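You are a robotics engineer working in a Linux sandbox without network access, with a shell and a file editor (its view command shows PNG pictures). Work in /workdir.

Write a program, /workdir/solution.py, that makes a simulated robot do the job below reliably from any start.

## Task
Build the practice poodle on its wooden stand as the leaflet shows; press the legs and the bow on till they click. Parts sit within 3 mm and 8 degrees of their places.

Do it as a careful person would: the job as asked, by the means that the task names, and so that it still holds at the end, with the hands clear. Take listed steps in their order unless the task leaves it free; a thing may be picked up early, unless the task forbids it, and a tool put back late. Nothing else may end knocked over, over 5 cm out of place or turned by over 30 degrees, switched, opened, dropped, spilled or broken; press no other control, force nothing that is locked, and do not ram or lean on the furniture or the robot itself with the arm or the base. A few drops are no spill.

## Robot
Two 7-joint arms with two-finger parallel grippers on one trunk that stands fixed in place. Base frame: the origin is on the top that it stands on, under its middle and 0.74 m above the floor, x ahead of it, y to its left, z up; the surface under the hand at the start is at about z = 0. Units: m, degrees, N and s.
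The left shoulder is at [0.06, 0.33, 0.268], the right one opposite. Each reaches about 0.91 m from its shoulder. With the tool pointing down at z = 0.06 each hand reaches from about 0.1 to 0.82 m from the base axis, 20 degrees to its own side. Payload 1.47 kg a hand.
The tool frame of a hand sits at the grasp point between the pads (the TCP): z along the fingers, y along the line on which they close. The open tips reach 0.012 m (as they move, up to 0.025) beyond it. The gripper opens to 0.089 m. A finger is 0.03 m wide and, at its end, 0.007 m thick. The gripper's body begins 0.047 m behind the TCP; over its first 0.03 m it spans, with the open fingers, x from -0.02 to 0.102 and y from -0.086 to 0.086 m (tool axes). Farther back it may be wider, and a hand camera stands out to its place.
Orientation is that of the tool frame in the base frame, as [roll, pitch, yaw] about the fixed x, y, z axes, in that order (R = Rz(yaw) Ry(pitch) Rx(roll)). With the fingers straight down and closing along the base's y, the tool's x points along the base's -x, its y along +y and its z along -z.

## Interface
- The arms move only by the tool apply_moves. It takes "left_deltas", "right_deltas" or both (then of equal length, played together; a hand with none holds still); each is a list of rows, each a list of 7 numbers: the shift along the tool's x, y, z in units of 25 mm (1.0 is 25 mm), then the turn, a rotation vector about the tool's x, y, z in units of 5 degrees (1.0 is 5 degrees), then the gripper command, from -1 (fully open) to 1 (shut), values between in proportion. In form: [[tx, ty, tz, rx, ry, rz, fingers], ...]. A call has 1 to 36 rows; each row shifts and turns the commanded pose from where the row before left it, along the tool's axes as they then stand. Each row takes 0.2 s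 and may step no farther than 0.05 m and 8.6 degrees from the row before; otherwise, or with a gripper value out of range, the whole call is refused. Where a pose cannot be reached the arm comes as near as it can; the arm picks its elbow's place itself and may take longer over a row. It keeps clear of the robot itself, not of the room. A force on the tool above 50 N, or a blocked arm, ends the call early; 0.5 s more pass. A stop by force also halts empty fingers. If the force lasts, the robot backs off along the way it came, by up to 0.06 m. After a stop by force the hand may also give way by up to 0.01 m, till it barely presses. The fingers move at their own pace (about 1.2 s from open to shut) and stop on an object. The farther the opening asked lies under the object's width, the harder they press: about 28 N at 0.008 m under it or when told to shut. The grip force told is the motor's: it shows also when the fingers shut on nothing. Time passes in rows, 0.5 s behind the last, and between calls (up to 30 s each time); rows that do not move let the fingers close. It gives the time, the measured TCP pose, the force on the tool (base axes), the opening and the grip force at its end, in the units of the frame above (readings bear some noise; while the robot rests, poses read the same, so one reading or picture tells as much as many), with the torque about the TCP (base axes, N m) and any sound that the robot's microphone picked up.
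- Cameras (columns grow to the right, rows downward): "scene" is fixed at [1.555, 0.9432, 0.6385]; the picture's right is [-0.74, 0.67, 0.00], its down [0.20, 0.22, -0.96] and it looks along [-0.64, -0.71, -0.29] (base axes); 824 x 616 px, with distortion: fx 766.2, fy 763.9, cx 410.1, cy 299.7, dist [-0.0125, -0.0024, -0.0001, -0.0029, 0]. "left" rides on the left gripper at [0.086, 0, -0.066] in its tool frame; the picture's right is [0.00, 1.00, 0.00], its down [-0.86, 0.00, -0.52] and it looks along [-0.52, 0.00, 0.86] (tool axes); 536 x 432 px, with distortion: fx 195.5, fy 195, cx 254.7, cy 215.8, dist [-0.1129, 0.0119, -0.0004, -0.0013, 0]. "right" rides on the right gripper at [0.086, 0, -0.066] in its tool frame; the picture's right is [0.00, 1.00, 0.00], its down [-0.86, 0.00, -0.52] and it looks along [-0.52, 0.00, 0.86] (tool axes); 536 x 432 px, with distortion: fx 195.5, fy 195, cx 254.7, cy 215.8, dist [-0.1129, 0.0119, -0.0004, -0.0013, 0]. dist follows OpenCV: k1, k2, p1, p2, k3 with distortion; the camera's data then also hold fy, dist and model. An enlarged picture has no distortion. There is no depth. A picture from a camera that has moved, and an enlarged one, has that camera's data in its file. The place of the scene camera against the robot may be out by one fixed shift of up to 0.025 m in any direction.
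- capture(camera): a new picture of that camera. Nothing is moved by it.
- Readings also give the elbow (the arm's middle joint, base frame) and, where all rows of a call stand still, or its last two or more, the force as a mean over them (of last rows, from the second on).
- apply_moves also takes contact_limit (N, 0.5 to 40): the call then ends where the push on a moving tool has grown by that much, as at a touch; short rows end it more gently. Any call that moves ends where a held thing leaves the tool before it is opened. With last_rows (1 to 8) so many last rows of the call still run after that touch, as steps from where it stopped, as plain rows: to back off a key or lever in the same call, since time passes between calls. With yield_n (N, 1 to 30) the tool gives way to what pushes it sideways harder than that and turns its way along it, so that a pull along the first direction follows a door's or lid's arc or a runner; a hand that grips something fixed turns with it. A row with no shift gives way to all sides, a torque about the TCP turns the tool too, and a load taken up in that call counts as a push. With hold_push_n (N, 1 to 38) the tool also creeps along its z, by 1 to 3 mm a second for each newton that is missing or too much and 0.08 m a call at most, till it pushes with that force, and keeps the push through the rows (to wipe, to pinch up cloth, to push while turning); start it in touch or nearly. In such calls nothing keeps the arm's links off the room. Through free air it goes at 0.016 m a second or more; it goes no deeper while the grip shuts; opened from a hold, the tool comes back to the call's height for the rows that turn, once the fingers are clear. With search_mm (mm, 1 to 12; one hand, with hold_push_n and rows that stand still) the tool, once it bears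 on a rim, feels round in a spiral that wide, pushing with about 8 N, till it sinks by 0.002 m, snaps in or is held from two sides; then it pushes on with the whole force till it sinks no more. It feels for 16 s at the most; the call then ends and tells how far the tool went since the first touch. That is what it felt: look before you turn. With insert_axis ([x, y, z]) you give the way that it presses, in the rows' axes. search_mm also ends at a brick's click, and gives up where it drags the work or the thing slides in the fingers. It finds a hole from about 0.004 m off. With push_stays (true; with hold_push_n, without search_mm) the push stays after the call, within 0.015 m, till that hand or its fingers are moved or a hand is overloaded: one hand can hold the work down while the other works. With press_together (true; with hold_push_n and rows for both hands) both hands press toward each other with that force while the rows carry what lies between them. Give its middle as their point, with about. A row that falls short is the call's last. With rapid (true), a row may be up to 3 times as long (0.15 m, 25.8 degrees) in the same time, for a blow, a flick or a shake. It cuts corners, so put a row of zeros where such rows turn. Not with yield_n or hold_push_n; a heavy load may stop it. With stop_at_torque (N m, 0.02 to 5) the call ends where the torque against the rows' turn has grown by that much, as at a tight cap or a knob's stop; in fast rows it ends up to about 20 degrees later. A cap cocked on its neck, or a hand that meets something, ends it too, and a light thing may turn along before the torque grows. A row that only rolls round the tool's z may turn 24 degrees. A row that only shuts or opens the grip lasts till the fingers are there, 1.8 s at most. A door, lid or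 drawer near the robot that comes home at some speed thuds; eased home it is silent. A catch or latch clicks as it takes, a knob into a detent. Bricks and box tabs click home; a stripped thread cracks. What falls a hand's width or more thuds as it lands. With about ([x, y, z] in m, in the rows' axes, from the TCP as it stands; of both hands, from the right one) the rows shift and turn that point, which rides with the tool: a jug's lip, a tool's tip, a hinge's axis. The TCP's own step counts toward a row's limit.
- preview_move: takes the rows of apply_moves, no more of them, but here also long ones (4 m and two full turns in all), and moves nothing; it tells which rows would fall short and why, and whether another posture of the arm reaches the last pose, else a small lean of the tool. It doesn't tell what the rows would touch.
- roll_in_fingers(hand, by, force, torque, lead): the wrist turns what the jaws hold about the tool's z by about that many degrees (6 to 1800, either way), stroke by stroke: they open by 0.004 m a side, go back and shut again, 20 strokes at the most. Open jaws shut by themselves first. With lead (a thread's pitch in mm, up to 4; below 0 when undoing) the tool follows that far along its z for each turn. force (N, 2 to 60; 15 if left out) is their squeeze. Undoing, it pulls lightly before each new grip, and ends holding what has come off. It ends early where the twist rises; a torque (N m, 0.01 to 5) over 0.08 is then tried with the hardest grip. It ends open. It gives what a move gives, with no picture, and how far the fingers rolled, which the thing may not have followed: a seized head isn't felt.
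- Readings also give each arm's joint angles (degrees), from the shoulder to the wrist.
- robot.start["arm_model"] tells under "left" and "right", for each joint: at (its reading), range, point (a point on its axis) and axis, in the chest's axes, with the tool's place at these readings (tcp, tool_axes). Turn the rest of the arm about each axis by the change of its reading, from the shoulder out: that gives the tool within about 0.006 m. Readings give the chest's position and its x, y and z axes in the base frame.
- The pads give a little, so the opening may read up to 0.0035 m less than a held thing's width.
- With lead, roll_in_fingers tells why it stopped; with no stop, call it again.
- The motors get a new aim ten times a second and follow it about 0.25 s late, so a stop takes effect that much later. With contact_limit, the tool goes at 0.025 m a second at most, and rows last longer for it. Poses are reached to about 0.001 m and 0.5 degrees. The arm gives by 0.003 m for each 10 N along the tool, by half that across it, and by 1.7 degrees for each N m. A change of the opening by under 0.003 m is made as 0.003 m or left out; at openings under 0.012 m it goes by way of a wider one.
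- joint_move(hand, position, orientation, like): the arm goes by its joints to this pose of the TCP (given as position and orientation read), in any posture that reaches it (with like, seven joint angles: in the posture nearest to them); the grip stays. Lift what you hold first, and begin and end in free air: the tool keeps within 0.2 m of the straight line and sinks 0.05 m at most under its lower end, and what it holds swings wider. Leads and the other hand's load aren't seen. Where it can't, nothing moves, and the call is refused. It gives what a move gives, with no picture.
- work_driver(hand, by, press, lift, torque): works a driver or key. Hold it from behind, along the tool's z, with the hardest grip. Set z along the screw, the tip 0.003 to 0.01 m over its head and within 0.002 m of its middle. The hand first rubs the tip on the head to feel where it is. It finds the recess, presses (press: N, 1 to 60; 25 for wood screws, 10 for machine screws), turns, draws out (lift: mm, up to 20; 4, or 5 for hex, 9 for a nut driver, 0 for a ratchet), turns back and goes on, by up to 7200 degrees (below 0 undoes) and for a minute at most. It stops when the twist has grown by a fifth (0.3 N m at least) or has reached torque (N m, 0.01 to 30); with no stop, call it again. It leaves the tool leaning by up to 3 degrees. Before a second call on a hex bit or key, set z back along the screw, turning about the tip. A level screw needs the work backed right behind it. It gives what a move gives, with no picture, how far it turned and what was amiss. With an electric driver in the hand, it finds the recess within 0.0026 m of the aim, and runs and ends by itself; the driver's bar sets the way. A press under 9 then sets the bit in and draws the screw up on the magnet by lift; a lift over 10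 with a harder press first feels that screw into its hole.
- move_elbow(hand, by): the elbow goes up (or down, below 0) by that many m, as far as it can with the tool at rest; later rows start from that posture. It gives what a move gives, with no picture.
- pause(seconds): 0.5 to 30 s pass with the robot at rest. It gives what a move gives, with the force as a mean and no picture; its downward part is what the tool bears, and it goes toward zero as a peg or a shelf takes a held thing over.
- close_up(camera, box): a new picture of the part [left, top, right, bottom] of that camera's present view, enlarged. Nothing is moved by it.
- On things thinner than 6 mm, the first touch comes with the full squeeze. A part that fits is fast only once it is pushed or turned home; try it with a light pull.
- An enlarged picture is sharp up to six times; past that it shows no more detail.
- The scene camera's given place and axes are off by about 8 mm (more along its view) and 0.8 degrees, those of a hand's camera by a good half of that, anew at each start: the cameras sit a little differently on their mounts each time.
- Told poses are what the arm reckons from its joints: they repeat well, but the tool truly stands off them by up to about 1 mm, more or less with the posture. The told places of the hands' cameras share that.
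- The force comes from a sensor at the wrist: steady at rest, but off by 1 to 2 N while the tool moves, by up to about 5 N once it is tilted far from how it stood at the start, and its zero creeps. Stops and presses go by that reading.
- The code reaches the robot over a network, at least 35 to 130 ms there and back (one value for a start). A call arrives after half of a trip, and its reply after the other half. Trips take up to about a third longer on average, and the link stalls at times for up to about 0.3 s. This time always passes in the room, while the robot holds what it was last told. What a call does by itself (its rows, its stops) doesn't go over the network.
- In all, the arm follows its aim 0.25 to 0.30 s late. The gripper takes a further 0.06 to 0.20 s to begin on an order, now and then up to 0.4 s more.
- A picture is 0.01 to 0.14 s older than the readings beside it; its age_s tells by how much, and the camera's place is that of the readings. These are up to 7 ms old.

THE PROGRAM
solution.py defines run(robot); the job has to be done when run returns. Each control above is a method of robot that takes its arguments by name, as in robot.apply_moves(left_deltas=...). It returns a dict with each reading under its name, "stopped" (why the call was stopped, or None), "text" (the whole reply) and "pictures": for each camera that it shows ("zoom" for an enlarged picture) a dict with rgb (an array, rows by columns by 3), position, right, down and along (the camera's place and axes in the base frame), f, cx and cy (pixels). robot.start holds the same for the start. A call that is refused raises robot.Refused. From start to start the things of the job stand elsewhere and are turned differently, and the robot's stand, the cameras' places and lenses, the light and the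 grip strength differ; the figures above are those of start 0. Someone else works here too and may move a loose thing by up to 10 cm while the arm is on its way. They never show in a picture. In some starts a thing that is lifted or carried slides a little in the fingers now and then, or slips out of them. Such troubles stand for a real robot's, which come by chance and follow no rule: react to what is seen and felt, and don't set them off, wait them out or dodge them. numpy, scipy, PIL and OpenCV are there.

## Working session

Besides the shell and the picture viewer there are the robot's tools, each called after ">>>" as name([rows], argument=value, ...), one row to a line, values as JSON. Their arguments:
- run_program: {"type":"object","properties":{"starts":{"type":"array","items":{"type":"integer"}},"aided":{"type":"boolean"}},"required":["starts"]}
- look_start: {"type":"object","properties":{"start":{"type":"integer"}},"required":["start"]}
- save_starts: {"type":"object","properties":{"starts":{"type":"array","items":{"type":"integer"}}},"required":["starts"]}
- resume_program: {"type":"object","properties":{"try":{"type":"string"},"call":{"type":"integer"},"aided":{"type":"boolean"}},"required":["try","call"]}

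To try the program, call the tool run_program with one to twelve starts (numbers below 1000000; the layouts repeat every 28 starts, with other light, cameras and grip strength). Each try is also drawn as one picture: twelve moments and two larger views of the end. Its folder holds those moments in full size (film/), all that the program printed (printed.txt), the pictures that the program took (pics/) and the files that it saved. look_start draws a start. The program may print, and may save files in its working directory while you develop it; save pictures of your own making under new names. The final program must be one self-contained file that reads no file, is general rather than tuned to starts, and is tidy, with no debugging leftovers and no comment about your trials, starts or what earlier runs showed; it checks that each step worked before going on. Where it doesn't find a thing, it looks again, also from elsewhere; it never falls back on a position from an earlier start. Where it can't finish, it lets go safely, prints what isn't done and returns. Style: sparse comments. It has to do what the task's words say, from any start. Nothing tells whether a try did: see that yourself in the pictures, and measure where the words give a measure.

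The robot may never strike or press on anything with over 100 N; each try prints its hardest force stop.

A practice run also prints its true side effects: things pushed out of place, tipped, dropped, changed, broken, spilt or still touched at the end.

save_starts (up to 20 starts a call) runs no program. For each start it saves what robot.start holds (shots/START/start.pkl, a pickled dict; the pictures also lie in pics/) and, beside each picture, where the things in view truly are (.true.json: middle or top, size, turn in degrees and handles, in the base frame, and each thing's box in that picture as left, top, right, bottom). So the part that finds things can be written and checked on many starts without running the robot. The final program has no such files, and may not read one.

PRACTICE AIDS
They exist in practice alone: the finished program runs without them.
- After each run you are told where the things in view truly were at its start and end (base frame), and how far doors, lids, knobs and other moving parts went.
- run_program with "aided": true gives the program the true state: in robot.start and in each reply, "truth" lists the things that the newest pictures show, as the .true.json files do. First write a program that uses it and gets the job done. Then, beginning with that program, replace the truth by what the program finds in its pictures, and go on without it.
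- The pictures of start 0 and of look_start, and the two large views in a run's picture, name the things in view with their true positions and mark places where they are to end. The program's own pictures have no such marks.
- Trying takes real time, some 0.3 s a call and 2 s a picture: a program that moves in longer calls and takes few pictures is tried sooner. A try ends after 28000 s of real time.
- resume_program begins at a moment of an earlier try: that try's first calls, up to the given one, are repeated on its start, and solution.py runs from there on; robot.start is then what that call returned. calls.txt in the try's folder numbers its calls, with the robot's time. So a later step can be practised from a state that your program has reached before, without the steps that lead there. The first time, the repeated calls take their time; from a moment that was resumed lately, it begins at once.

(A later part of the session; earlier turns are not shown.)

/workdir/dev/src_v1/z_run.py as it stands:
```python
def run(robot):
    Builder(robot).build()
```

```bash
cd /workdir && cat src/e_plan.py src/f_bench.py
```

```text
# ---------------------------------------------------------------- planning

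SLACK = 9.0


def hand_boxes(opening):
    """One half of the hand as boxes in the tool frame, each given by its low and its high corner."""
    gap, tip, knuckle = opening / 2, fingertip(opening), 54 + 0.39 * opening
    return np.array([[(-15, gap, tip - 41), (15, gap + 6.5, tip)],
                     [(-8, gap, tip - 41), (8, gap + 13.5, tip - 9)],
                     [(-12, gap + 4, -70), (12, (gap + 15 + knuckle) / 2, tip - 44)],
                     [(-12, gap + 15, -70), (12, knuckle, -31 - 0.3 * opening)],
                     [(-27, 0, -90), (27, 53, -47)],
                     [(78, 0, -95), (108, 15, -62)],
                     [(-57, 0, -290), (45, 50, -85)]], float)


def clearance(points, p, R, boxes):
    """The distance, up to 25, from the points to the boxes of a tool in this pose."""
    q = (points - p) @ R
    q[:, 1] = np.abs(q[:, 1])
    q = q[((q > boxes[:, 0].min(0) - 25) & (q < boxes[:, 1].max(0) + 25)).all(1)]
    outside = np.maximum(np.maximum(boxes[:, :1] - q, q - boxes[:, 1:]), 0)
    return float(np.sqrt((outside ** 2).sum(2).min(initial=25 ** 2)))


def lowest(p, R, boxes):
    return p[2] + (boxes * [R[2, 0], -abs(R[2, 1]), R[2, 2]]).min(1).sum(1).min()


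@dataclass
class Hold:
    """A part's pose in the tool frame. Only an exact hold is good for putting the part on the poodle."""
    kind: Kind
    p: np.ndarray
    R: np.ndarray
    width: float
    cost: float
    exact: bool

    def thing(self, p, R):
        return Thing(self.kind, p + R @ self.p, R @ self.R)

    def tool(self, thing):
        """The tool's pose at which the held part lies like the thing."""
        axes = thing.R @ self.R.T
        return thing.p - axes @ self.p, axes

    @cached_property
    def points(self):
        return self.p + self.kind.points @ self.R.T

    @cached_property
    def boxes(self):
        points = np.c_[self.points[:, 0], np.abs(self.points[:, 1]), self.points[:, 2]]
        return np.vstack([hand_boxes(self.width), [[points.min(0), points.max(0)]]])


@lru_cache(maxsize=None)
def holds(kind):
    """All the ways to hold this kind of part."""
    centre, grips = np.zeros(3), [(tool_axes(0), kind.width, True)]
    if kind.name == "body":
        centre, grips = np.array([8.0, 0, 0]), [(tool_axes(180), kind.width, True), (tool_axes(0), kind.width, False)]
    if kind.name == "head":
        grips = [(tool_axes(heading), kind.width, heading % 90 == 0) for heading in range(0, 360, 30)]
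    if kind.name == "bow":
        grips = [(tool_axes(0, 90) @ turn("z", roll), 19 if roll % 180 else kind.width, roll == 0)
                 for roll in range(0, 360, 90)]
    found = []
    for (axes, width, exact), height, lean, offset, depth in product(
            grips, kind.grips, range(-120, 121, 12), (0, -6, 6, -10, 10), (6, 4.5, 3)):
        R = axes @ turn("y", lean)
        p = centre + height * UP - R @ [offset, 0, fingertip(width) - depth]
        cost = abs(lean) / 6 + abs(offset) / 4 + (6 - depth) / 2 + abs(height - kind.grips[0]) / 2
        found.append(Hold(kind, -R.T @ p, R.T, width, cost, exact and abs(lean) <= 36))
    return sorted(found, key=lambda hold: hold.cost)


def best_pose(arm, hold, things, room, floor, most=np.inf):
    """The cheapest of the things' poses for the arm to come down to with this hold, and its cost."""
    boxes, best, options = hand_boxes(hold.width + SLACK), None, []
    for thing in things:
        p, R = hold.tool(thing)
        if R[2, 2] < 0.1 and lowest(p, R, hold.boxes[:-1]) > floor(thing.middle) + 1.2:
            twist = abs(wrap(heading_of(R) - arm.azimuth(p)))
            options.append((twist / 50 + max(twist - 120, 0) / 10 + 10 * abs(R[2, 1]), p, R, thing))
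    for cost, p, R, thing in sorted(options, key=lambda option: option[0]):
        if cost >= most:
            break
        gap = clearance(room, p, R, boxes)
        cost += max(8 - gap, 0) / 2 + 3 * max(4 - gap, 0)
        joints = arm.posture(p, R) if gap > 0.5 and cost < most else None
        if joints is not None:
            cost += max(joints[3] - 135, 0) / 3
            if cost < most and arm.reaches(R, p + (hold.kind.height / 2 + 55) * UP):
                most, best = cost, thing
    return best, most


def plan_move(thing, choices, room, floor, exact):
    """The best arm and hold that take the thing to a goal, with the two poses; None if there is none.

    Each choice is an arm, what it costs to use it, and its goals.
    """
    plan, most, twins = None, np.inf, thing.twins()
    for hold, (arm, handicap, goals) in product(holds(thing.kind), choices):
        cost = hold.cost + handicap
        if cost < most and (hold.exact or not exact):
            start, first = best_pose(arm, hold, twins, room, floor, most - cost)
            if start and clearance(hold.points, 0, np.eye(3), hand_boxes(hold.width + SLACK)) > 1:
                goal, second = best_pose(arm, hold, goals, room, floor, most - cost - first)
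                if goal:
                    plan, most = (arm, hold, start, goal), cost + first + second
    return plan


# ---------------------------------------------------------------- the bench

class Bench:
    """What is known of the table, and the ways of getting about on it and looking at it."""

    def __init__(self, robot):
        self.arms = {side: Arm(robot, side) for side in ("left", "right")}
        for arm, other in permutations(self.arms.values()):
            arm.neighbour = np.vstack(other.links(other.posture(*other.station)))
        self.stand, self.trays, self.loose = None, {}, []
        self.hold, self.busy, self.done = None, None, 0

    def seat(self, step, stand=None):
        stand = stand or self.stand
        return Thing(step.kind, stand.point(*step.seat), stand.R)

    def floor(self, p):
        if (np.abs((p - self.stand.p) @ self.stand.R)[:2] < (100, 60)).all():
            return 18.0
        return TRAY_FLOOR if any(tray.inset(p) > 0 for tray in self.trays.values()) else 0.0

    def layout(self):
        """The point between the trays, and axes with x pointing away from the leaflet."""
        left, right = self.trays["left"].centre, self.trays["right"].centre
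        return (left + right) / 2, turn("z", bearing(left - right) - 90)

    def parts(self):
        return self.loose + [self.seat(step) for step in STEPS[:self.done]]

    def room(self, without=None):
        """Points on all that the hands must keep clear of."""
        clouds = [thing.points for thing in (self.stand, *self.parts()) if thing is not without]
        clouds += [circles(ARM_BASE, *arm.shoulder[:2]) for arm in self.arms.values()]
        for side, tray in self.trays.items():
            clouds += [tray.centre + circles([(4, z)], x, y) @ tray.axes.T for x, y, z in TRAY_PEGS[side]]
        edge = np.linspace(-1, 1, 120)
        outline = np.array([*product(edge, (-1, 1)), *product((-1, 1), edge)])
        for tray, inset in product(self.trays.values(), (0, 4)):
            clouds.append(tray.centre + np.c_[outline * (tray.half - inset), np.full(480, TRAY_RIM)] @ tray.axes.T)
        middle, axes = self.layout()
        leaflet = [(-185 - 0.7 * z, y, z) for y in range(-240, 241, 12) for z in range(0, 265, 12)]
        return np.vstack([*clouds, middle + leaflet @ axes.T])

    def boxes(self, arm):
        return self.hold.boxes if self.hold else hand_boxes(arm.width)

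    def leeway(self, arm, room, poses):
        boxes = self.boxes(arm)
        return min(min(clearance(room, p, R, boxes), lowest(p, R, boxes) - TRAY_RIM) for p, R in poses)

    def travel(self, arm, p, R, detour=True):
        """Goes up, swings across by the joints, clear of everything, and comes down to the pose."""
        def raised(place, axes, joints, z):
            for height in np.arange(z, place[2] + 5, -20):
                higher = arm.posture(at_height(place, height), axes)
                if higher is not None:
                    return at_height(place, height), higher
            return place, joints

        room, goal, best = self.room(), arm.posture(p, R), (0, None, None)
        if goal is None:
            raise Failed(f"out of the {arm.side} arm's reach")
        low = 400 if arm.R[:, 2] @ R[:, 2] < 0.5 else p[2] if self.hold else min(p[2], arm.p[2])
        for z in np.arange(low, max(low, 440) + 1, 20):
            (start, first), (end, last) = raised(*arm.aim, arm.joints, z), raised(p, R, goal, z)
            way = np.linspace(first, last, 25)
            gap = min(self.leeway(arm, room, [arm.forward(between)[:2] for between in way]), *map(arm.elbow_room, way))
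            best = max(best, (gap, start, end), key=lambda option: option[0])
            if gap >= 20:
                break
        gap, start, end = best
        if gap < 5:
            if not detour:
                raise Failed(f"no free way for the {arm.side} arm")
            self.travel(arm, *arm.station, detour=False)
            return self.travel(arm, p, R, detour=False)
        if start[2] > arm.aim[0][2]:
            arm.move(start, step=25)
        arm.swing(end, R)
        if end[2] > p[2]:
            arm.move(p)

    def hover(self, arm, p, R, spot):
        """Brings the camera over the spot, at a height from which the tool can go level to above p."""
        room = self.room()
        for share in (1, 0.5, 0):
            line = np.linspace(p + share * at_height(spot - R @ arm.camera - p, 0), p, 6)
            while self.leeway(arm, room, [(q, R) for q in line]) < 20:
                line += 10 * UP
            if (share == 0 or arm.would_see(spot, line[0], R)) and arm.reaches(R, line[0], line[-1]):
                return self.travel(arm, line[0], R)
        return self.travel(arm, p, R)

    def park(self):
        if self.busy:
            self.travel(self.busy, *self.busy.station, detour=False)
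        self.busy = None

    def use(self, side):
        if self.busy is not self.arms[side]:
            self.park()
        self.busy = self.arms[side]
        return self.busy

    def sides(self, p):
        """The two sides, the one first whose arm gets to p more easily."""
        return sorted(self.arms, key=lambda side: apart(p, self.arms[side].shoulder))

    def find_stand(self, view):
        centre, facing = (self.stand.p, self.stand.yaw) if self.stand else (np.array([480.0, 0, 0]), 100)
        found = view.scan(Thing(KINDS["stand"], np.zeros(3)), centre, 250, 4, range(0, 180, 10), 1)
        if not found or found[0].score < (0.25 if self.done else 0.45):
            return False
        ways = sorted((found[0], found[0].turned(180 * UP)), key=lambda way: abs(wrap(way.yaw - facing)))
        shape = STAND[:1] + [piece for step in STEPS[:self.done] for piece in shifted(step.kind.shape, *step.seat)]
        first, second = (view.match_yaw(view.match(way, 30, 2.0, shape), 0.7, 1.2, shape) for way in ways)
        self.stand = second if second.score > first.score + 0.05 else first
        mark(view, [found[0], first, second], "stand")
        return True

    def track_stand(self, arm):
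        """Follows small shifts of the stand, as long as the body doesn't hide it."""
        if all(step.kind.name != "body" for step in STEPS[:self.done]):
            view = arm.look(self.stand.p, 140)
            seen = view.match_yaw(view.match(self.stand, 15, 2.0, STAND[:1]), 0.7, 1.2, STAND[:1])
            mark(view, [seen], "track")
            if seen.score > 0.5:
                self.stand = seen

    def calibrate(self, arm):
        """Finds how the hand's camera sits on its mount, from the stand's pins seen from several sides."""
        views, azimuth = [], arm.azimuth(self.stand.p)
        for heading, lean, back, z in ((0, 0, 86, 190), (-110, 0, 0, 130), (0, 0, 0, 130), (110, 0, 0, 130),
                                       (60, -20, 0, 110)):
            arm.swing(at_height(self.stand.p - back * toward(azimuth + heading), z), tool_axes(azimuth + heading, lean))
            views.append(arm.look(self.stand.point(0, 0, 30), 80))

        def misses(x):
            tops = x[6:].reshape(4, 3)
            errors = [[10 * (tops[:, 2].mean() - 38)]]
            for view, k, uv in sights:
                view.remount(x[:6])
                errors.append((view.pixel(tops[k]) - uv) / view.f * np.linalg.norm(view.eye - tops[k]))
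            return np.concatenate(errors)

        stand, mount = self.stand, arm.mount
        for reach in (12, 4):
            sights = []
            for view in views:
                view.remount(mount)
                pins = view.match(stand, 1.5 * reach, 0.8, STAND[1:])
                for k, (x, y) in enumerate(LEG_PLACES):
                    seen = view.match(view.match(pins, reach, 0.4, pin(4, 18, 38, x, y)), 1, 0.2, pin(4, 28, 38, x, y))
                    if seen.score > 0.3 and view.shows(seen.point(x, y, 38), 15):
                        sights.append((view, k, view.pixel(seen.point(x, y, 38))))
            guess = np.concatenate([mount] + [stand.point(x, y, 38) for x, y in LEG_PLACES])
            fit = least_squares(misses, guess, loss="soft_l1", f_scale=0.3)
            mount, tops = fit.x[:6], fit.x[6:].reshape(4, 3)
            stand = replace(stand, p=at_height(tops.mean(0), 0), R=turn("z", bearing([1, -1, 1, -1] @ tops)))
        dbg("cal", arm.side, len(sights), np.abs(fit.fun).mean(), np.abs(fit.fun).max(), fit.x[:6])
        if len(sights) < 16 or np.percentile(np.abs(fit.fun), 90) > 0.6:
            return False
        arm.mount, self.stand = mount, stand
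        return True

    def get_ready(self, arm):
        for ahead, inward in ((0, 0), (60, 0.3), (-20, 0.45), (60, 0)):
            arm.swing(at_height(arm.shoulder * [1, 1 - inward, 1] + [420 + ahead, 0, 0], 420), tool_axes(0, 10))
            view = arm.look()
            view.white = arm.white = table_white(view, np.array([420.0, 0.3 * arm.shoulder[1], 0]))
            if self.find_stand(view) and self.calibrate(arm):
                view.remount(arm.mount)
                for tray in find_trays(view, self.stand.p, 600, 3):
                    if (tray.centre - self.stand.p)[1] * arm.shoulder[1] > 0:
                        self.trays[arm.side] = tray
                        return arm.swing(*arm.station)
        raise Failed("the stand or a tray was not found")

    def look_over(self, arm, centre, radius=230):
        azimuth, nearest = arm.azimuth(centre), 320
        if arm.side == "right":
            azimuth, nearest = max(azimuth, -5), 490
        eye = at_height(arm.shoulder + toward(azimuth) * np.clip(apart(centre, arm.shoulder), nearest, 560), 500)
        R = tool_axes(azimuth, 10)
        self.travel(arm, eye - R @ arm.camera, R)
        return arm.look(at_height(centre, 0), radius)

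    def missing(self, kind):
        return sum(step.kind is kind for step in STEPS[self.done:]) - sum(thing.kind is kind for thing in self.loose)

    def is_new(self, thing, view=None):
        """False for a part that is known already, and for a print on the leaflet."""
        middle, axes = self.layout()
        x, y, _ = (thing.middle - middle) @ axes
        return (x > -215 or abs(y) > 260) and not any(
            view.hides(part, thing.middle) if view else np.linalg.norm(thing.middle - part.middle) < 16
            for part in self.parts())

    def recognise(self, view, thing):
        """The resting part, if the picture shows it there."""
        kind = thing.kind
        thing = view.match(thing.lowered(self.floor(thing.middle)), 5, kind.grain)
        sharp = view.match(thing, 2, 0.7, kind.mark).score if kind.mark else thing.score - 0.25
        mark(view, [thing], "sharp %.2f" % sharp)
        return thing if sharp > 0.25 and thing.score > 0.35 and thing.score + sharp > 0.85 else None

    def take_stock(self, arm, first=False):
        """Looks over the arm's tray, forgets the parts that have gone and notes those that have turned up."""
        tray = self.trays[arm.side]
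        centre = tray.centre + tray.axes[:, 1] * (30 if arm.side == "left" else 0)
        view = self.look_over(arm, centre)
        for tray in find_trays(view, tray.centre, 300, 1.5):
            if first or apart(tray.centre, self.trays[arm.side].centre) > 5:
                self.trays[arm.side] = tray
        for thing in [thing for thing in self.loose if view.shows(thing.middle, 20)]:
            seen = view.match(thing, 6, thing.kind.grain)
            if seen.score < 0.3 or apart(seen.p, thing.p) > 4:
                mark(view, [seen], "gone")
                self.loose.remove(thing)
        kinds = [kind for kind in KINDS.values() if kind.side == arm.side and self.missing(kind) > 0]
        for kind in sorted(kinds, key=lambda k: k.mark is None):
            model = Thing(kind, np.zeros(3), kind.rest).lowered(TRAY_FLOOR)
            for guess in view.scan(model, centre, 250, kind.grain, (0,) if kind.round else range(0, 360, 15)):
                thing = self.missing(kind) > 0 and self.is_new(guess, view) and self.recognise(view, guess)
                self.note(thing if first or not thing else self.inspect(arm, thing))

    def note(self, thing):
        if thing:
            self.loose.append(thing)

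    def hunt(self, kind, last):
        """Looks all over the table for a part that may have fallen or rolled."""
        own, other = (self.trays[side] for side in sorted(self.trays, key=lambda side: side != kind.side))
        outward = own.centre + 0.3 * (own.centre - other.centre)
        lies = [kind.rest, turn("y", 45), turn("y", 92), turn("y", 135)]
        if not kind.round:
            lies = [np.eye(3)] + [turn(axis, tilt) for axis in "xy" for tilt in (-90, -45, 45, 90)]
        tried = []
        for centre in (last, own.centre, self.stand.point(0, 90, 0), self.stand.point(0, -90, 0), outward, other.centre):
            arm = self.use(self.sides(centre)[0])
            view = self.look_over(arm, centre, 260)
            guesses = []
            for R in lies:
                yaws = (0,) if kind.round and R is kind.rest else range(0, 360, 20)
                guesses += view.scan(Thing(kind, np.zeros(3), R).lowered(TRAY_FLOOR), centre, 280, 1.4 * kind.grain, yaws, 8)
            fresh = [t for t in guesses if t.score > 0.38 and self.is_new(t, view) and all(apart(t.middle, p) > 20 for p in tried)]
            mark(view, distinct(fresh, 3), "hunt")
            for guess in distinct(fresh, 3):
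                tried.append(guess.middle)
                self.note(self.inspect(self.use(self.sides(guess.middle)[0]), guess))
                if self.missing(kind) <= 0:
                    return

    def look_around(self, arm, thing):
        """Pictures of the thing from up to three sides."""
        views, room = [], self.room()
        arm.grip(OPEN)
        for heading in arm.azimuth(thing.middle) + np.array([-110, 0, 110]):
            for rise, back, lean in product((70, 115, 175), (130, 70), (0, 24, -24)):
                R = tool_axes(heading, lean)
                p = at_height(thing.middle + back * toward(heading) - R @ arm.camera,
                              thing.points[:, 2].min() + thing.kind.height + rise)
                if self.leeway(arm, room, [(p, R)]) >= 20 and arm.reaches(R, p):
                    self.travel(arm, p, R)
                    views.append(arm.look(thing.middle, thing.kind.size + 25))
                    break
        return views

    def inspect(self, arm, guess):
        """The loose part near the guess, as it shows from several sides; None if it isn't there."""
        views, floor = self.look_around(arm, guess), self.floor(guess.middle)
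        if len(views) < 2:
            return guess if guess.tilt < 1 and guess.score > 0.5 else None
        thing = fit_pose(views, guess, floor)
        dbg("inspected", thing.middle, "tilt", thing.tilt, "low", thing.points[:, 2].min(), thing.score, [mark(v, [thing]) for v in views] and "")
        if thing.score < 0.43 or not self.is_new(thing):
            return None
        if thing.tilt < 7:
            upward = (thing.R @ thing.kind.rest.T)[:, 2]
            thing = thing.turned(np.cross(upward, UP) * thing.tilt / max(np.hypot(*upward[:2]), 1e-9))
        return thing.lowered(floor) if thing.tilt < 1 and thing.points[:, 2].min() < floor + 3 else thing

    def free_spots(self, arm, kind):
        """Roomy places to set a part down."""
        middle, axes = self.layout()
        spots = middle + np.array(list(product(range(-140, 141, 14), range(-392, 393, 14), [0]))) @ axes.T
        space = KDTree(self.room()[:, :2]).query(spots[:, :2])[0] - kind.radius
        found = []
        for spot, gap in zip(spots[space > 8], space[space > 8]):
            merit = min(gap, 35) + 15 * (self.floor(spot) == TRAY_FLOOR) - abs(apart(spot, arm.shoulder) - 450) / 10
            found.append(replace(Thing(kind, spot, kind.rest).lowered(self.floor(spot)), score=merit))
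        return [spot.turned(yaw * UP) for spot in distinct(found, 6) for yaw in range(0, 360, 30)]
```

```bash
cd /workdir && cat src/g_build.py src/z_run.py
```

```text
# ---------------------------------------------------------------- building

class Builder(Bench):
    def __init__(self, robot):
        super().__init__(robot)
        self.last, self.snags, self.mishaps, self.doubts = None, [], [], []

    def measure(self, arm, thing):
        kind = thing.kind
        view = arm.look(thing.middle, kind.size + 12)
        seen = view.match(thing, 8, 0.9)
        if not kind.round:
            seen = view.match_yaw(seen, 2, 0.9)
        mark(view, [seen], "meas")
        if seen.score < 0.35:
            raise Failed(f"the {kind.name} is no longer where it was")
        if kind.mark and thing.tilt < 1:
            seen = view.match(seen, 2, 0.25, kind.mark)
            if not kind.round:
                seen = view.match_yaw(seen, 0.5, 0.3, kind.mark)
            mark(view, [seen], "mark")
        return seen

    def confirm(self, arm, thing):
        view = arm.look(thing.middle, thing.kind.size + 15)
        here, around = (view.match(thing, reach, 0.9) for reach in (2, 12))
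        mark(view, [here], "confirm %s %.2f " % (arm.R.T @ (around.p - thing.p), around.score))
        if here.score < max(0.22, 0.8 * around.score):
            raise Failed(f"the {thing.kind.name} has moved")

    def pick(self, arm, known, hold, thing):
        """Takes the known part; thing is the one of its twins that the hold is meant for."""
        kind = thing.kind
        arm.grip(hold.width + SLACK)
        p, R = hold.tool(thing)
        over = (thing.points[:, 2].max() - lowest(p, R, self.boxes(arm)) + 8) * UP
        if self.mishaps:
            self.snags.append(p - 200 * R[:, 2])
        self.hover(arm, p + over + 30 * UP, R, thing.middle)
        self.loose.remove(known)
        thing = self.measure(arm, thing)
        p, R = hold.tool(thing)
        arm.move((at_height(p, arm.aim[0][2] - 10), R), p + over, step=30)
        self.confirm(arm, thing)
        if not arm.feel(p, 5, 5) and arm.p[2] > p[2] + 1.5:
            self.snags.append(arm.p + arm.R @ [0, (hold.width + SLACK) / 2 + 3, fingertip(hold.width)])
            raise Failed(f"something is in the way to the {kind.name}")
        self.confirm(arm, thing)
        arm.grip(hold.width - 10)
        dbg("hold", arm.R.T @ (thing.p - arm.p) - hold.p, arm.width)
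        if not arm.gripping or arm.width > hold.width + 4:
            raise Failed(f"the {kind.name} was not gripped")
        x, _, z = arm.R.T @ (thing.p - arm.p)
        self.hold, self.snags = replace(hold, p=np.array([x, hold.p[1], z]), R=arm.R.T @ thing.R), []

    def let_go(self, arm):
        """Opens the fingers and lifts them clear of the part."""
        top = self.hold.thing(arm.p, arm.R).points[:, 2].max()
        arm.grip(self.hold.width + SLACK)
        self.hold = None
        arm.move(arm.aim[0] + (top + 25 - lowest(arm.p, arm.R, self.boxes(arm)[:1])) * UP, step=25)

    def set_down(self, arm, goal=None):
        hold = self.hold
        goal = goal or best_pose(arm, hold, self.free_spots(arm, hold.kind), self.room(), self.floor)[0]
        if not goal:
            raise Failed(f"no room to set the {hold.kind.name} down")
        p, R = hold.tool(goal)
        self.hover(arm, p + 40 * UP, R, p + R @ arm.camera)
        arm.move(p + 15 * UP, step=25)
        arm.feel(p - 8 * UP, 3, 3)
        dbg("setdown", goal.p, arm.p - p)
        self.last = goal.p
        self.let_go(arm)
        self.note(self.inspect(arm, goal))

    def fetch(self, step):
        """Takes a part for the step in a hold that can put it on; else moves it to a better place and returns None."""
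        kind = step.kind
        self.take_stock(self.use(kind.side))
        if self.missing(kind) > 0:
            self.hunt(kind, self.last)
        things = sorted((t for t in self.loose if t.kind is kind), key=lambda t: apart(t.p, self.stand.p))
        for exact, thing in product((True, False), things):
            room = np.vstack([self.room(without=thing), *self.snags])
            choices = [(arm, 3 * (side != kind.side) + 4 * self.mishaps.count(side),
                        self.seat(step).twins() if exact else self.free_spots(arm, kind))
                       for side, arm in self.arms.items() if apart(thing.middle, arm.shoulder) < 830]
            plan = (thing.tilt < 1 or not exact) and plan_move(thing, choices, room, self.floor, exact)
            if plan:
                arm, hold, start, goal = plan
                dbg("plan", arm.side, exact, hold.cost, hold.p, "clear", [clearance(room, *hold.tool(t), hand_boxes(hold.width + SLACK)) // .1 / 10 for t in plan[2:]])
                self.last = thing.p
                self.pick(self.use(arm.side), thing, hold, start)
                return (arm, self.stand.R.T @ goal.R) if exact else self.set_down(arm, goal)
        self.snags = []
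        raise Failed(f"the {kind.name} is out of reach" if things else f"no {kind.name} was found")

    def find_peg(self, arm, step):
        """The stand's pose as judged by the step's peg."""
        points = np.vstack([piece.points for piece in step.peg])
        view = arm.look(self.stand.point(*points.mean(0)), np.ptp(points[:, 1]) / 2 + 18)
        seen = view.match(view.match(self.stand, 6, 0.5, step.peg), 1, 0.2, step.peg)
        mark(view, [seen], "peg %s" % (seen.p - self.stand.p)[:2])
        return seen

    def line_up(self, arm, step, lie):
        """Brings the held part over its peg and returns its seat."""
        def seat_on(stand):
            return replace(self.seat(step, stand), R=stand.R @ lie)

        over, searched = (step.top - step.seat[2] + 15 + 1.3 * min(step.kind.radius, 30)) * UP, False
        for _ in range(4):
            seat = seat_on(self.stand)
            p, R = self.hold.tool(seat)
            self.hover(arm, p + over + 10 * UP, R, seat.p)
            self.track_stand(arm)
            sight = self.find_peg(arm, step)
            if sight.score < 0.4 and not searched:
                searched = self.find_stand(self.look_over(arm, self.stand.p))
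            elif apart(self.seat(step).p, seat.p) < 10:
                p, R = self.hold.tool(seat_on(self.stand))
                arm.move((at_height(p, arm.aim[0][2]), R), p + over, step=25)
                sight = best_of([sight, self.find_peg(arm, step)])
                return seat_on(sight if sight.score > 0.35 else self.stand)
        raise Failed(f"the place for the {step.kind.name} was not found")

    def insert(self, arm, step, seat):
        """Lowers the part over its peg; where it lands on top instead, feels for the hole."""
        def sinks(*forces):
            for force in forces:
                if arm.gripping and arm.p[2] > p[2] + 2.5:
                    arm.feel(at_height(arm.aim[0], p[2] - 8), 3 if rise < 25 else 5, force)
                    dbg("inserted", arm.p - p)
            return arm.p[2] - p[2] < max(min(rise - 3.5, 9), rise - 25) or not arm.gripping

        p, R = self.hold.tool(seat)
        rise = step.top - step.seat[2]
        for ahead in (0, 5, -5):
            aim = p + ahead * np.cross(UP, R[:, 1]) + (rise + 7) * UP
            arm.move((at_height(arm.aim[0], max(arm.p[2], aim[2])), R), aim, step=12)
            if sinks(6, 12, 18) if step.clicks else sinks(6, 10):
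                return
            arm.search()
            dbg("searched", arm.p - p)
            if sinks(10, 16):
                return
        raise Failed(f"the {step.kind.name} would not go on")

    def press_home(self, arm, part):
        """Presses on the part with the shut fingertips till it clicks."""
        top = part.point(0, 0, 17 if part.kind.name == "bow" else part.kind.height) + fingertip(0) * UP
        R = tool_axes(arm.azimuth(top) + (part.yaw - arm.azimuth(top) + 90) % 180 - 90)
        arm.grip(0)
        self.travel(arm, top + 30 * UP, R)
        for _ in range(3):
            arm.move((top + 10 * UP, R), step=15)
            touched = not arm.feel(top - 4 * UP, 3, 3)
            dbg("touch", arm.p - top)
            if touched:
                arm.press((10, 18, 25, 31, 36, 40, 42, 42, 42))
            if "snap" in arm.heard:
                break
        else:
            self.doubts.append(f"the {part.kind.name} was not heard to click")
        arm.move(top + 30 * UP)

    def sits(self, arm, seat):
        view = arm.look(seat.middle, seat.kind.size + 15)
        seen = view.match(seat, 8, 0.9)
        if not seat.kind.round:
            seen = best_of([view.match_yaw(seen, 2, 0.9), view.match(seat, 8, 0.5, seat.kind.mark)])
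        mark(view, [seen], "check %s %.1f " % ((seen.p - seat.p)[:2], wrap(seen.yaw - seat.yaw)))
        return seen.score > 0.28 and apart(seen.p, seat.p) < 5

    def find_on_peg(self, step):
        """Looks from several sides whether a missing part is in its place after all, and if so finishes the step."""
        arm, seen = self.busy, None
        self.done += 1
        with suppress(Failed):
            self.find_stand(self.look_over(arm, self.stand.p))
            views = self.look_around(arm, self.seat(step))
            seen = triangulate(views, self.seat(step), 10, 0.9) if len(views) > 1 else None
            dbg("onpeg", seen and (seen.p - self.seat(step).p, seen.score, [mark(v, [seen]) for v in views] and ""))
        if not seen or seen.score < 0.28 or np.linalg.norm(seen.p - self.seat(step).p) > 7:
            self.done -= 1
            return False
        if step.clicks:
            self.press_home(arm, seen)
        return True

    def mount(self, step, arm, lie):
        name, seat = step.kind.name, self.line_up(arm, step, lie)
        if not arm.gripping:
            raise Failed(f"the {name} slipped out of the fingers")
        self.insert(arm, step, seat)
        self.last = seat.p
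        self.let_go(arm)
        if not self.sits(arm, seat) and "snap" not in arm.heard:
            raise Failed(f"the {name} is not in its place")
        self.done += 1
        if step.clicks and "snap" not in arm.heard:
            self.press_home(arm, seat)

    def attempt(self, step):
        for arm in self.arms.values():
            arm.obstacles = np.array([max(part.points, key=UP.dot) for part in (self.stand, *self.parts())])
            arm.heard = ""
        if self.missing(step.kind) > 0 and apart(self.last, self.seat(step).p) < 60 and self.find_on_peg(step):
            return
        fetched = self.fetch(step)
        if fetched:
            self.mount(step, *fetched)

    def recover(self, arm):
        """Leaves the hand empty and in the clear after something went wrong."""
        if self.hold and arm.gripping:
            with suppress(Failed):
                return self.set_down(arm)
        if self.hold:
            self.last = arm.p
            if arm.gripping:
                arm.feel(at_height(arm.aim[0], 0), 5, 3)
            return self.let_go(arm)
        if arm.gripping:
            arm.grip(arm.width + SLACK + 6)
        if arm.reaches(arm.R, arm.p + 40 * UP):
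            arm.move(arm.aim[0] + 40 * UP, step=20)

    def set_up(self):
        for arm in self.arms.values():
            arm.swing(*arm.station)
        for arm in self.arms.values():
            self.get_ready(arm)
        for side in self.arms:
            self.take_stock(self.use(side), first=True)
        self.last = self.stand.p

    def build(self):
        tries = 0
        while self.done < len(STEPS):
            step, before = STEPS[self.done], self.done
            snap(self)
            dbg("STEP", self.done, step.kind.name)
            try:
                self.attempt(step)
            except Failed as trouble:
                dbg("TROUBLE", trouble)
                print(f"{step.kind.name}: {trouble}")
                self.mishaps.append(self.busy.side)
                with suppress(Failed):
                    self.recover(self.busy)
            tries += 1
            if self.done > before:
                tries, self.mishaps = 0, []
            if tries == 8:
                raise Failed(f"the {step.kind.name} could not be put on")


def run(robot):
    builder = Builder(robot)
    try:
        builder.set_up()
        builder.build()
    except Failed as trouble:
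        print(f"Stopped: {trouble}.")
        print("Not done:", ", ".join(step.kind.name for step in STEPS[builder.done:]))
    with suppress(Failed):
        builder.park()
    for doubt in builder.doubts:
        print(f"Unsure: {doubt}.")
```

```bash
cd /workdir && cat dev/ed.py dev/build.py dev/s3.sh dev/lg.sh; echo ------; cat dev/planall.py; echo -----; cat dev/refit.py; ls dev | tr '\n' ' '; ls runs | tail -15 | tr '\n' ' '
```

```text
import re
class F:
    def __init__(s,n):
        import glob; s.f=glob.glob(f'/workdir/src/{n}_*.py')[0] if len(n)==1 else n; s.s=open(s.f).read()
    def __enter__(s): return s
    def __exit__(s,*a):
        if a[0] is None: compile(s.s,s.f,'exec'); open(s.f,'w').write(s.s)
    def sub(s,a,b):
        assert s.s.count(a)==1,(s.s.count(a),a); s.s=s.s.replace(a,b)
    def fn(s,name,new):
        m=list(re.finditer(r'(?m)^( *)(def|class) %s\b'%name,s.s)); assert len(m)==1,(name,len(m)); m=m[0]
        e=re.compile(r'(?m)\n+(?=^ {0,%d}\S|\Z)'%len(m.group(1))).search(s.s,m.end())
        if new.strip(): s.s=s.s[:m.start()]+new.strip('\n')+s.s[e.start():]
        else: s.s=s.s[:m.start()]+s.s[e.end():]
import glob,sys,re,base64,pickle
src=''.join(open(f).read() for f in sorted(glob.glob('/workdir/src/[a-z]_*.py')))
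if 'final' in sys.argv:
    src=re.sub(r'(?m)^ *(dbg|mark|snap)\(.*\n','',src)
else:
    for a in sys.argv[1:]:
        if a.endswith('.pkl'):
            raw=open(a,'rb').read(); print('resume at call',pickle.loads(raw)['call'])
            src+='''
def restore(robot):
    import base64
    d=_pk.loads(base64.b64decode(%r)); b=Builder.__new__(Builder); T=lambda t:Thing(KINDS[t[0]],t[1],t[2])
    init=Arm.__init__
    def fake(a,r,side): a.__dict__.update(d['arms'][side]); a.robot=r; a.heard=''; a.gripping=False; a.station=at_height(a.shoulder+[420,0,0],420),tool_axes(0,10)
    Arm.__init__=fake; b.__init__(robot)
    b.stand=T(d['stand']); b.loose=[T(t) for t in d['loose']]; b.trays={k:Tray(**t) for k,t in d['trays'].items()}; b.done=d['done']; _N[0]=d['call']; b.last=d['last']; b.busy=b.arms.get(d['busy'])
    return b
def run(robot):
    b=restore(robot); b.build(); b.park()
'''%base64.b64encode(raw)
        if a.endswith('.py'): src+='\n'+open(a).read()
    src+=open('/workdir/dev/debug.py').read()
open('/workdir/solution.py','w').write(src); compile(src,'s','exec'); print(len(src.splitlines()),'lines')
#!/bin/bash
/workdir/dev/s2.sh $1 "$2" | sed -E 's/REFUSED[^}]*\}/REF/g; s/ press [0-9]+ \[[^]]*\] \[[^]]*\] \[[^]]*\]/ p/g' | cut -c1-${3:-600}
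#!/bin/bash
awk -F'[][ ]' -v a=$2 -v b=$3 '$2>=a && $2<=b' /workdir/runs/$1/log.txt | grep -v '  pic ' | sed -E "s/,? ?'hardest pres': '[0-9]+ N'//; s/ +/ /g; s/'stopped': 'stopped in (row [0-9]+) \([a-z]+ hand\): the force on the tool changed[^']*'/\1 touch/; s/'contact_limit': /cl/; s/\{\}//g" | cut -c1-${4:-190}
------
# offline: plans every step of every layout from the true places
import sys; sys.path.insert(0,'/workdir/dev')
from lib import *
def load(run,k):
    d=pickle.load(open(min(glob.glob(f'/workdir/runs/{run}/snap{k}_*.pkl'),key=lambda f:int(f[:-4].split('_')[-1])),'rb'))
    class R0: start=pickle.load(open('/workdir/shots/%d/start.pkl'%(int(run.split('start')[1])%28),'rb'))
    b=Builder(R0); T=lambda t:Thing(KINDS[t[0]],t[1],t[2])
    b.stand=T(d['stand']); b.loose=[T(t) for t in d['loose']]; b.trays={k:Tray(**t) for k,t in d['trays'].items()}; b.done=d['done']
    return b
if __name__=='__main__':
  for run in sys.argv[1:]:
    b=load(run,0); out=[]
    for step in STEPS:
        for arm in b.arms.values(): arm.obstacles = np.array([max(part.points, key=UP.dot) for part in (b.stand, *b.parts())])
        kind=step.kind; t0=time.time()
        thing=sorted((t for t in b.loose if t.kind is kind), key=lambda t: apart(t.p, b.stand.p))[0]
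        choices = [(arm, 3 * (side != kind.side), b.seat(step).twins()) for side, arm in b.arms.items() if apart(thing.middle, arm.shoulder) < 830]
        plan=plan_move(thing,choices,b.room(without=thing),b.floor,True)
        out.append('%s:%s'%(kind.name[:4],'%s%.0f'%(plan[0].side[0],plan[1].cost) if plan else 'NONE')+('(%.0fs)'%(time.time()-t0) if time.time()-t0>2 else ''))
        b.loose.remove(thing); b.done+=1
    print(run,*out)
-----
# refits all inspections of a run offline
import sys; sys.path.insert(0,'/workdir/dev')
from show import *
import show
def groups(run):
    L=load(run); out=[]; i=0
    while i<len(L):
        if 'inspect' in L[i]['tag'] and L[i]['marks']:
            j=i
            while j<len(L) and 'inspect' in L[j]['tag'] and L[j]['marks'] and np.allclose(L[j]['marks'][0][1],L[i]['marks'][0][1]): j+=1
            out.append(list(range(i,j))); i=j
        else: i+=1
    return L,out
if __name__=='__main__':
    run=sys.argv[1]; L,G=groups(run); want=[int(a) for a in sys.argv[2:] if a[0]!='-']; ims=[]
    show.dbg=lambda *a:print(*[round(float(x),2) if not isinstance(x,str) else x for x in a],end=' ')
    for g in G:
        if want and g[0] not in want: continue
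        k,p,R,s=L[g[0]]['marks'][0]; old=Thing(KINDS[k],p,R); views=[V(L[i]) for i in g]; t0=time.time()
        low=old.points[:,2].min(); fl=min((0,4,18),key=lambda z:abs(z-low))
        print(g[0],k,end=' '); t=fit_pose(views,old,fl)
        tr=[(x['tilt'],np.array(x['centre'])*1000-t.middle) for i in g for x in (L[i]['truth'] or []) if k.split()[-1] in x['name'] and np.linalg.norm(np.array(x['centre'])*1000-t.middle)<25][:1]
        print('was %.2f/%.0f now'%(s,old.tilt),t.middle.round(),'%.2f/%.0f low %.1f'%(t.score,t.tilt,t.points[:,2].min()),np.array([v.details(t) for v in views]),*tr,'%.0fs'%(time.time()-t0))
        ims+=[over(v,[t],t.kind.shape+[pc for r in t.kind.foot for pc in face(r,0,facing=-1)]+face(2,t.kind.height),txt=str(i),label=False) for v,i in zip(views,g)]+[0*views[0].rgb]*(4-len(g))
    if '-v' in sys.argv: sheet(ims,8,0.37)
build.py cal4.npy cal7left.npy cal7right.npy debug.py ed.py lg.sh lib.py mont.py p1.py p2.py p3.py p4.py planall.py refit.py s2.sh s3.sh show.py slides.py src_v1 src_v2 sum.sh track.py vis0.py x0.py 022_start6 022_start9 023_start0 024_start10 024_start11 024_start12 024_start13 024_start14 024_start15 024_start16 024_start17 024_start18 024_start19 024_start7 024_start8 
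```

```bash
cd /workdir && cat dev/debug.py 2>/dev/null | head -150; nproc; df -h . | tail -1
```

```text
# ---- DEBUG
import pickle as _pk, time as _tm, inspect as _in, traceback as _tb
np.set_printoptions(precision=1,suppress=True,linewidth=200)
_LOG=[]; _OUT=open('log.txt','w'); _N=[0,0.0]
def dbg(*a):
    print('[%d %.0f]'%tuple(_N),*[round(float(x),2) if isinstance(x,(float,np.floating)) else x for x in a],file=_OUT,flush=True)
class _Spy:
    def __init__(s,r): s._r=r; s.start=r.start; s.Refused=r.Refused; s.last=None
    def __getattr__(s,n):
        if n.startswith('_'): raise AttributeError(n)
        f=getattr(s._r,n)
        def g(**k):
            _N[0]+=1
            try: r=f(**k)
            except Exception as e:
                dbg('REFUSED',n,e,{a:b for a,b in k.items() if 'deltas' not in a}); raise
            s.last=r; _N[1]=r.get('clock',_N[1])
            if n in('apply_moves','joint_move','pause'):
                h=k.get('hand') or ('left' if 'left_deltas' in k else 'right')
                ex={a:b for a,b in r.items() if not a.startswith(('left_','right_','chest','left joints','right joints','stopped in','stopped (','hardest','stops so')) and a not in('clock','text','pictures','truth') and b}
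                dbg('   ',h[0],n[:5],len(k.get(h+'_deltas',[])),{a:b for a,b in k.items() if 'deltas' not in a} if n=='apply_moves' else '',np.array(r[h+'_position'])*1000,r[h+'_orientation'],'F',r[h+'_force'],'w',r[h+'_width']*1000,r[h+'_grasp_force'],[int(x) for x in r[h+'_joint angles']],{a[:12]:str(b)[:60] for a,b in ex.items()} or '')
            return r
        return g
_look=Arm.look
def _look2(self,target=None,radius=0.0):
    v=_look(self,target,radius); r=self.robot.last; z=dict(r['pictures']['zoom'])
    z.update(tag='/'.join(f.function for f in _in.stack(0)[1:3]),h=self.side,p=self.p,R=self.R,mount=self.mount,white=self.white,target=target,radius=radius,call=_N[0],truth=r.get('truth'),width=self.width,marks=[])
    v.n=len(_LOG); _LOG.append(z); dbg('  pic',v.n,z['tag']); return v
Arm.look=_look2
def mark(v,things,txt=''):
    if v.n<len(_LOG): _LOG[v.n]['marks']+=[(t.kind.name,t.p,t.R,t.score) for t in things]
    dbg('  seen',v.n,txt,*['| %s %s %.1f s%.2f'%(t.kind.name,t.p,t.yaw,t.score) for t in things])
def snap(b):
    T=lambda t:(t.kind.name,t.p,t.R)
    d=dict(arms={h:{k:v for k,v in a.__dict__.items() if k not in('robot','heard')} for h,a in b.arms.items()},stand=T(b.stand),loose=[T(t) for t in b.loose],trays={k:t.__dict__ for k,t in b.trays.items()},done=b.done,call=_N[0],last=b.last,busy=b.busy and b.busy.side)
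    _pk.dump(d,open('snap%d_%d.pkl'%(b.done,_N[0]),'wb'))
_run=run
def run(robot):
    t=_tm.time()
    try: _run(_Spy(robot))
    except Exception: print(_tb.format_exc()[-900:]); dbg(_tb.format_exc())
    finally:
        _pk.dump(_LOG,open('log.pkl','wb')); print('real',round(_tm.time()-t),'cpu',round(_tm.process_time()),'calls',_N,'pics',len(_LOG))
2
/dev/vda        252G  8.9G   73G  11% /
```

```bash
cd /workdir && dev/lg.sh 024_start10 254 300 200 | head -70
```

```text
[254 348] seen 77 check [-0.7 -0.7] 0.0 | ankle pompom [496.1 49.9 34. ] 16.6 s0.63
[254 348] STEP 8 body
[255 349] r apply 5  [497.1 50. 149.5] [179.9, 0.0, 16.5] F [-0.1, -0.2, 0.2] w 43.3 0.0 [39, 25, 2, 96, -1, 58, 25] 
[256 351] r joint 0 [ 462.1 -225.8 419.7] [-179.9, -10.2, 14.6] F [-0.1, -0.2, 0.4] w 43.3 0.0 [-20, -21, 26, 106, 11, 82, -9] 
[257 351] plan left True 1.5 [14. -0. 49.6] clear [24.9, 24.9]
[258 353] r joint 0 [ 479.9 -331.4 420. ] [180.0, -10.0, 0.1] F [-0.1, -0.2, 0.1] w 43.3 0.1 [-21, -18, 16, 106, 6, 81, -5] 
[259 354] l apply 1  [479.8 330.1 419.2] [179.9, -10.0, 0.0] F [-0.1, 0.6, 0.2] w 64.8 0.1 [0, -17, 0, 106, 0, 81, 0] 
[259 354] TROUBLE out of the left arm's reach
[260 356] l apply 5  [479.6 330.1 459.1] [179.9, -10.0, 0.0] F [-0.1, 0.4, 0.3] w 64.8 0.1 [0, -15, 0, 97, 0, 88, 0] 
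[260 356] STEP 8 body
[261 356] l joint 0 [479.4 329.8 419.5] [179.9, -9.9, 0.0] F [-0.1, 0.7, 0.3] w 64.8 0.1 [0, -17, 0, 106, 0, 81, 0] 
[262 358] r joint 0 [ 462.2 -224.8 419.4] [180.0, -10.1, 14.5] F [-0.1, -0.2, 0.0] w 43.3 0.1 [-20, -21, 26, 106, 11, 82, -9] 
[263 358] plan left True 1.5 [14. -0. 49.6] clear [24.9, 24.9]
[264 360] r joint 0 [ 480.1 -329. 419.8] [-179.9, -10.0, -0.1] F [-0.1, -0.1, 0.0] w 43.3 0.1 [-21, -18, 16, 105, 6, 81, -5] 
[265 361] l apply 1  [479.4 329.8 419.8] [179.9, -10.0, 0.0] F [-0.1, 0.6, 0.5] w 64.8 0.1 [0, -17, 0, 106, 0, 81, 0] 
[265 361] TROUBLE out of the left arm's reach
[266 362] l apply 5  [479.9 330.2 459.7] [179.9, -10.0, 0.1] F [-0.1, 0.7, 0.3] w 64.8 0.1 [0, -15, 0, 97, 0, 88, 0] 
[266 362] STEP 8 body
[267 363] l joint 0 [479.7 329.7 420.1] [179.9, -9.9, 0.0] F [0.0, 0.8, 0.6] w 64.8 0.0 [0, -17, 0, 106, 0, 81, 0] 
[268 365] r joint 0 [ 463.2 -226.3 419.2] [-180.0, -10.1, 14.3] F [0.0, 0.0, 0.3] w 43.3 0.0 [-19, -21, 26, 106, 10, 82, -9] 
[269 365] plan right True 4.0 [21.1 -0. 43.4] clear [24.9, 24.9]
[270 368] r apply 1  [ 462.3 -225.6 419.2] [-180.0, -10.1, 14.3] F [0.0, 0.1, 0.2] w 65.2 0.1 [-19, -21, 26, 106, 10, 82, -9] 
[271 371] r joint 0 [ 378.5 -180.6 185.5] [180.0, 23.8, -93.1] F [0.1, 0.1, 0.5] w 65.2 0.0 [-18, -28, 29, 150, 44, 58, 76] 
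[272 371] seen 81 meas | body [ 375.1 -234.5 4. ] 87.3 s0.62
[272 371] seen 81 mark | body [ 374.9 -235.5 4. ] 87.3 s0.39
[273 373] r apply 6  [ 374.3 -233.9 156. ] [-180.0, 23.8, -92.9] F [0.0, 0.0, 0.2] w 65.2 0.1 [-21, -26, 24, 154, 42, 56, 67] 
[274 373] seen 82 confirm [-0.2 0.1 0.1] 0.62 | body [ 374.8 -235.3 4. ] 87.3 s0.62
[275 378] r apply 21 {cl5} [ 374.6 -233.5 53.3] [-180.0, 23.8, -92.9] F [0.1, -0.2, 0.4] w 65.2 0.1 [-19, -5, 28, 157, 52, 33, 55] 
[276 378] seen 83 confirm [-1.4 1.7 0.6] 0.39 | body [ 373.2 -233.8 4. ] 87.3 s0.39
[277 380] r apply 1  [ 374.8 -233.6 53.3] [-179.9, 23.8, -92.4] F [0.9, 0.0, 0.6] w 56.0 24.7 [-19, -5, 27, 157, 52, 33, 55] 
[277 380] hold [ 0.5 -0.1 0.9] 56.0
[278 383] r apply 11  [ 374.8 -233.6 238.8] [179.9, 24.0, -92.7] F [0.0, 0.1, -1.2] w 56.0 24.5 [-22, -33, 20, 145, 37, 71, 73] 
[279 386] r joint 0 [474.6 152.3 238.4] [180.0, 23.6, -88.4] F [0.2, 0.0, -1.2] w 56.0 24.6 [44, 20, 0, 94, 22, 50, 120] 
[280 386] seen 84 track | stand [476.6 80. 0. ] 91.5 s0.30
[281 386] seen 85 peg [-0.3 2.9] | stand [475.5 101.8 0. ] 91.6 s0.19
[282 389] r apply 11  [473.8 152.9 419. ] [-179.9, 23.6, -87.9] F [0.0, 0.2, -1.5] w 56.0 24.4 [43, 22, 0, 63, 17, 79, 130] 
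[283 393] r joint 0 [397.5 19.1 419.7] [-180.0, -10.0, 45.6] F [-0.2, 0.0, -1.2] w 56.0 24.7 [15, -5, 28, 93, 3, 81, -1] 
[284 393] seen 86 stand | stand [272.9 74.2 0. ] 144.7 s0.26 | stand [300.1 66. 0. ] 145.4 s0.05 | stand [300.2 66.4 0. ] -35.0 s0.05
[285 396] r joint 0 [298.6 67.3 238.4] [179.9, 23.7, -34.1] F [0.0, 0.1, -1.1] w 56.0 24.8 [17, 0, 30, 116, 25, 68, 72] 
[286 396] seen 87 track | stand [314.9 45.2 0. ] 145.3 s0.00
[287 396] seen 88 peg [0.3 2.6] | stand [300.4 68.7 0. ] 145.4 s0.03
[288 397] r apply 2  [298.1 67.3 218.6] [180.0, 23.7, -34.4] F [0.0, -0.1, -1.2] w 56.0 24.7 [18, 1, 30, 119, 25, 65, 71] 
[289 397] seen 89 peg [ 1.5 -4.3] | stand [301.6 61.7 0. ] 145.4 s0.03
[290 399] r apply 8  [298.2 67.2 171.2] [180.0, 23.7, -34.4] F [0.1, -0.2, -1.2] w 56.0 24.3 [18, 5, 31, 123, 24, 57, 69] 
[291 402] r apply 9 {cl6} [298.1 67.3 144.3] [179.9, 23.7, -34.4] F [0.1, 0.2, -1.3] w 56.0 23.8 [19, 8, 31, 124, 24, 53, 68] 
[291 402] inserted [-0.4 0.3 -8. ]
[292 403] r apply 1  [298.9 66.9 144.5] [180.0, 23.7, -34.4] F [0.1, 0.1, 0.2] w 64.8 0.1 [19, 8, 31, 124, 24, 53, 68] 
[293 405] r apply 8  [298.8 66.5 264.4] [180.0, 23.7, -34.4] F [-0.1, 0.1, -0.1] w 64.8 0.0 [17, -1, 29, 114, 25, 72, 73] 
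[294 405] seen 90 check [13.5 1.9] -1.7 | body [313.6 67.9 103. ] 143.7 s0.18
[294 405] TROUBLE the body is not in its place
[295 407] r apply 5  [298.7 66.7 304.2] [180.0, 23.7, -34.4] F [-0.1, -0.1, 0.0] w 64.8 0.1 [17, -2, 29, 108, 25, 78, 75] 
[295 407] STEP 8 body
[296 410] r joint 0 [275.2 25.6 419.8] [180.0, -10.1, 58.9] F [-0.1, -0.2, 0.3] w 64.8 0.1 [-16, -37, 49, 104, 32, 91, -27] 
[297 410] seen 91 stand | stand [473.3 98.2 0. ] 91.8 s0.70 | stand [475.2 99.1 0. ] 91.1 s0.31 | stand [475.7 99.2 0. ] -87.7 s0.33
[298 411] r apply 1  [275.1 25.8 419.8] [180.0, -10.1, 58.9] F [-0.1, -0.3, 0.1] w 88.8 0.1 [-16, -37, 49, 104, 32, 91, -27] 
[299 414] r joint 0 [494.1 60.3 292.8] [-179.9, 0.0, -64.2] F [-0.1, 0.1, 0.1] w 88.8 0.0 [41, 21, 0, 78, 0, 80, 106] 
```

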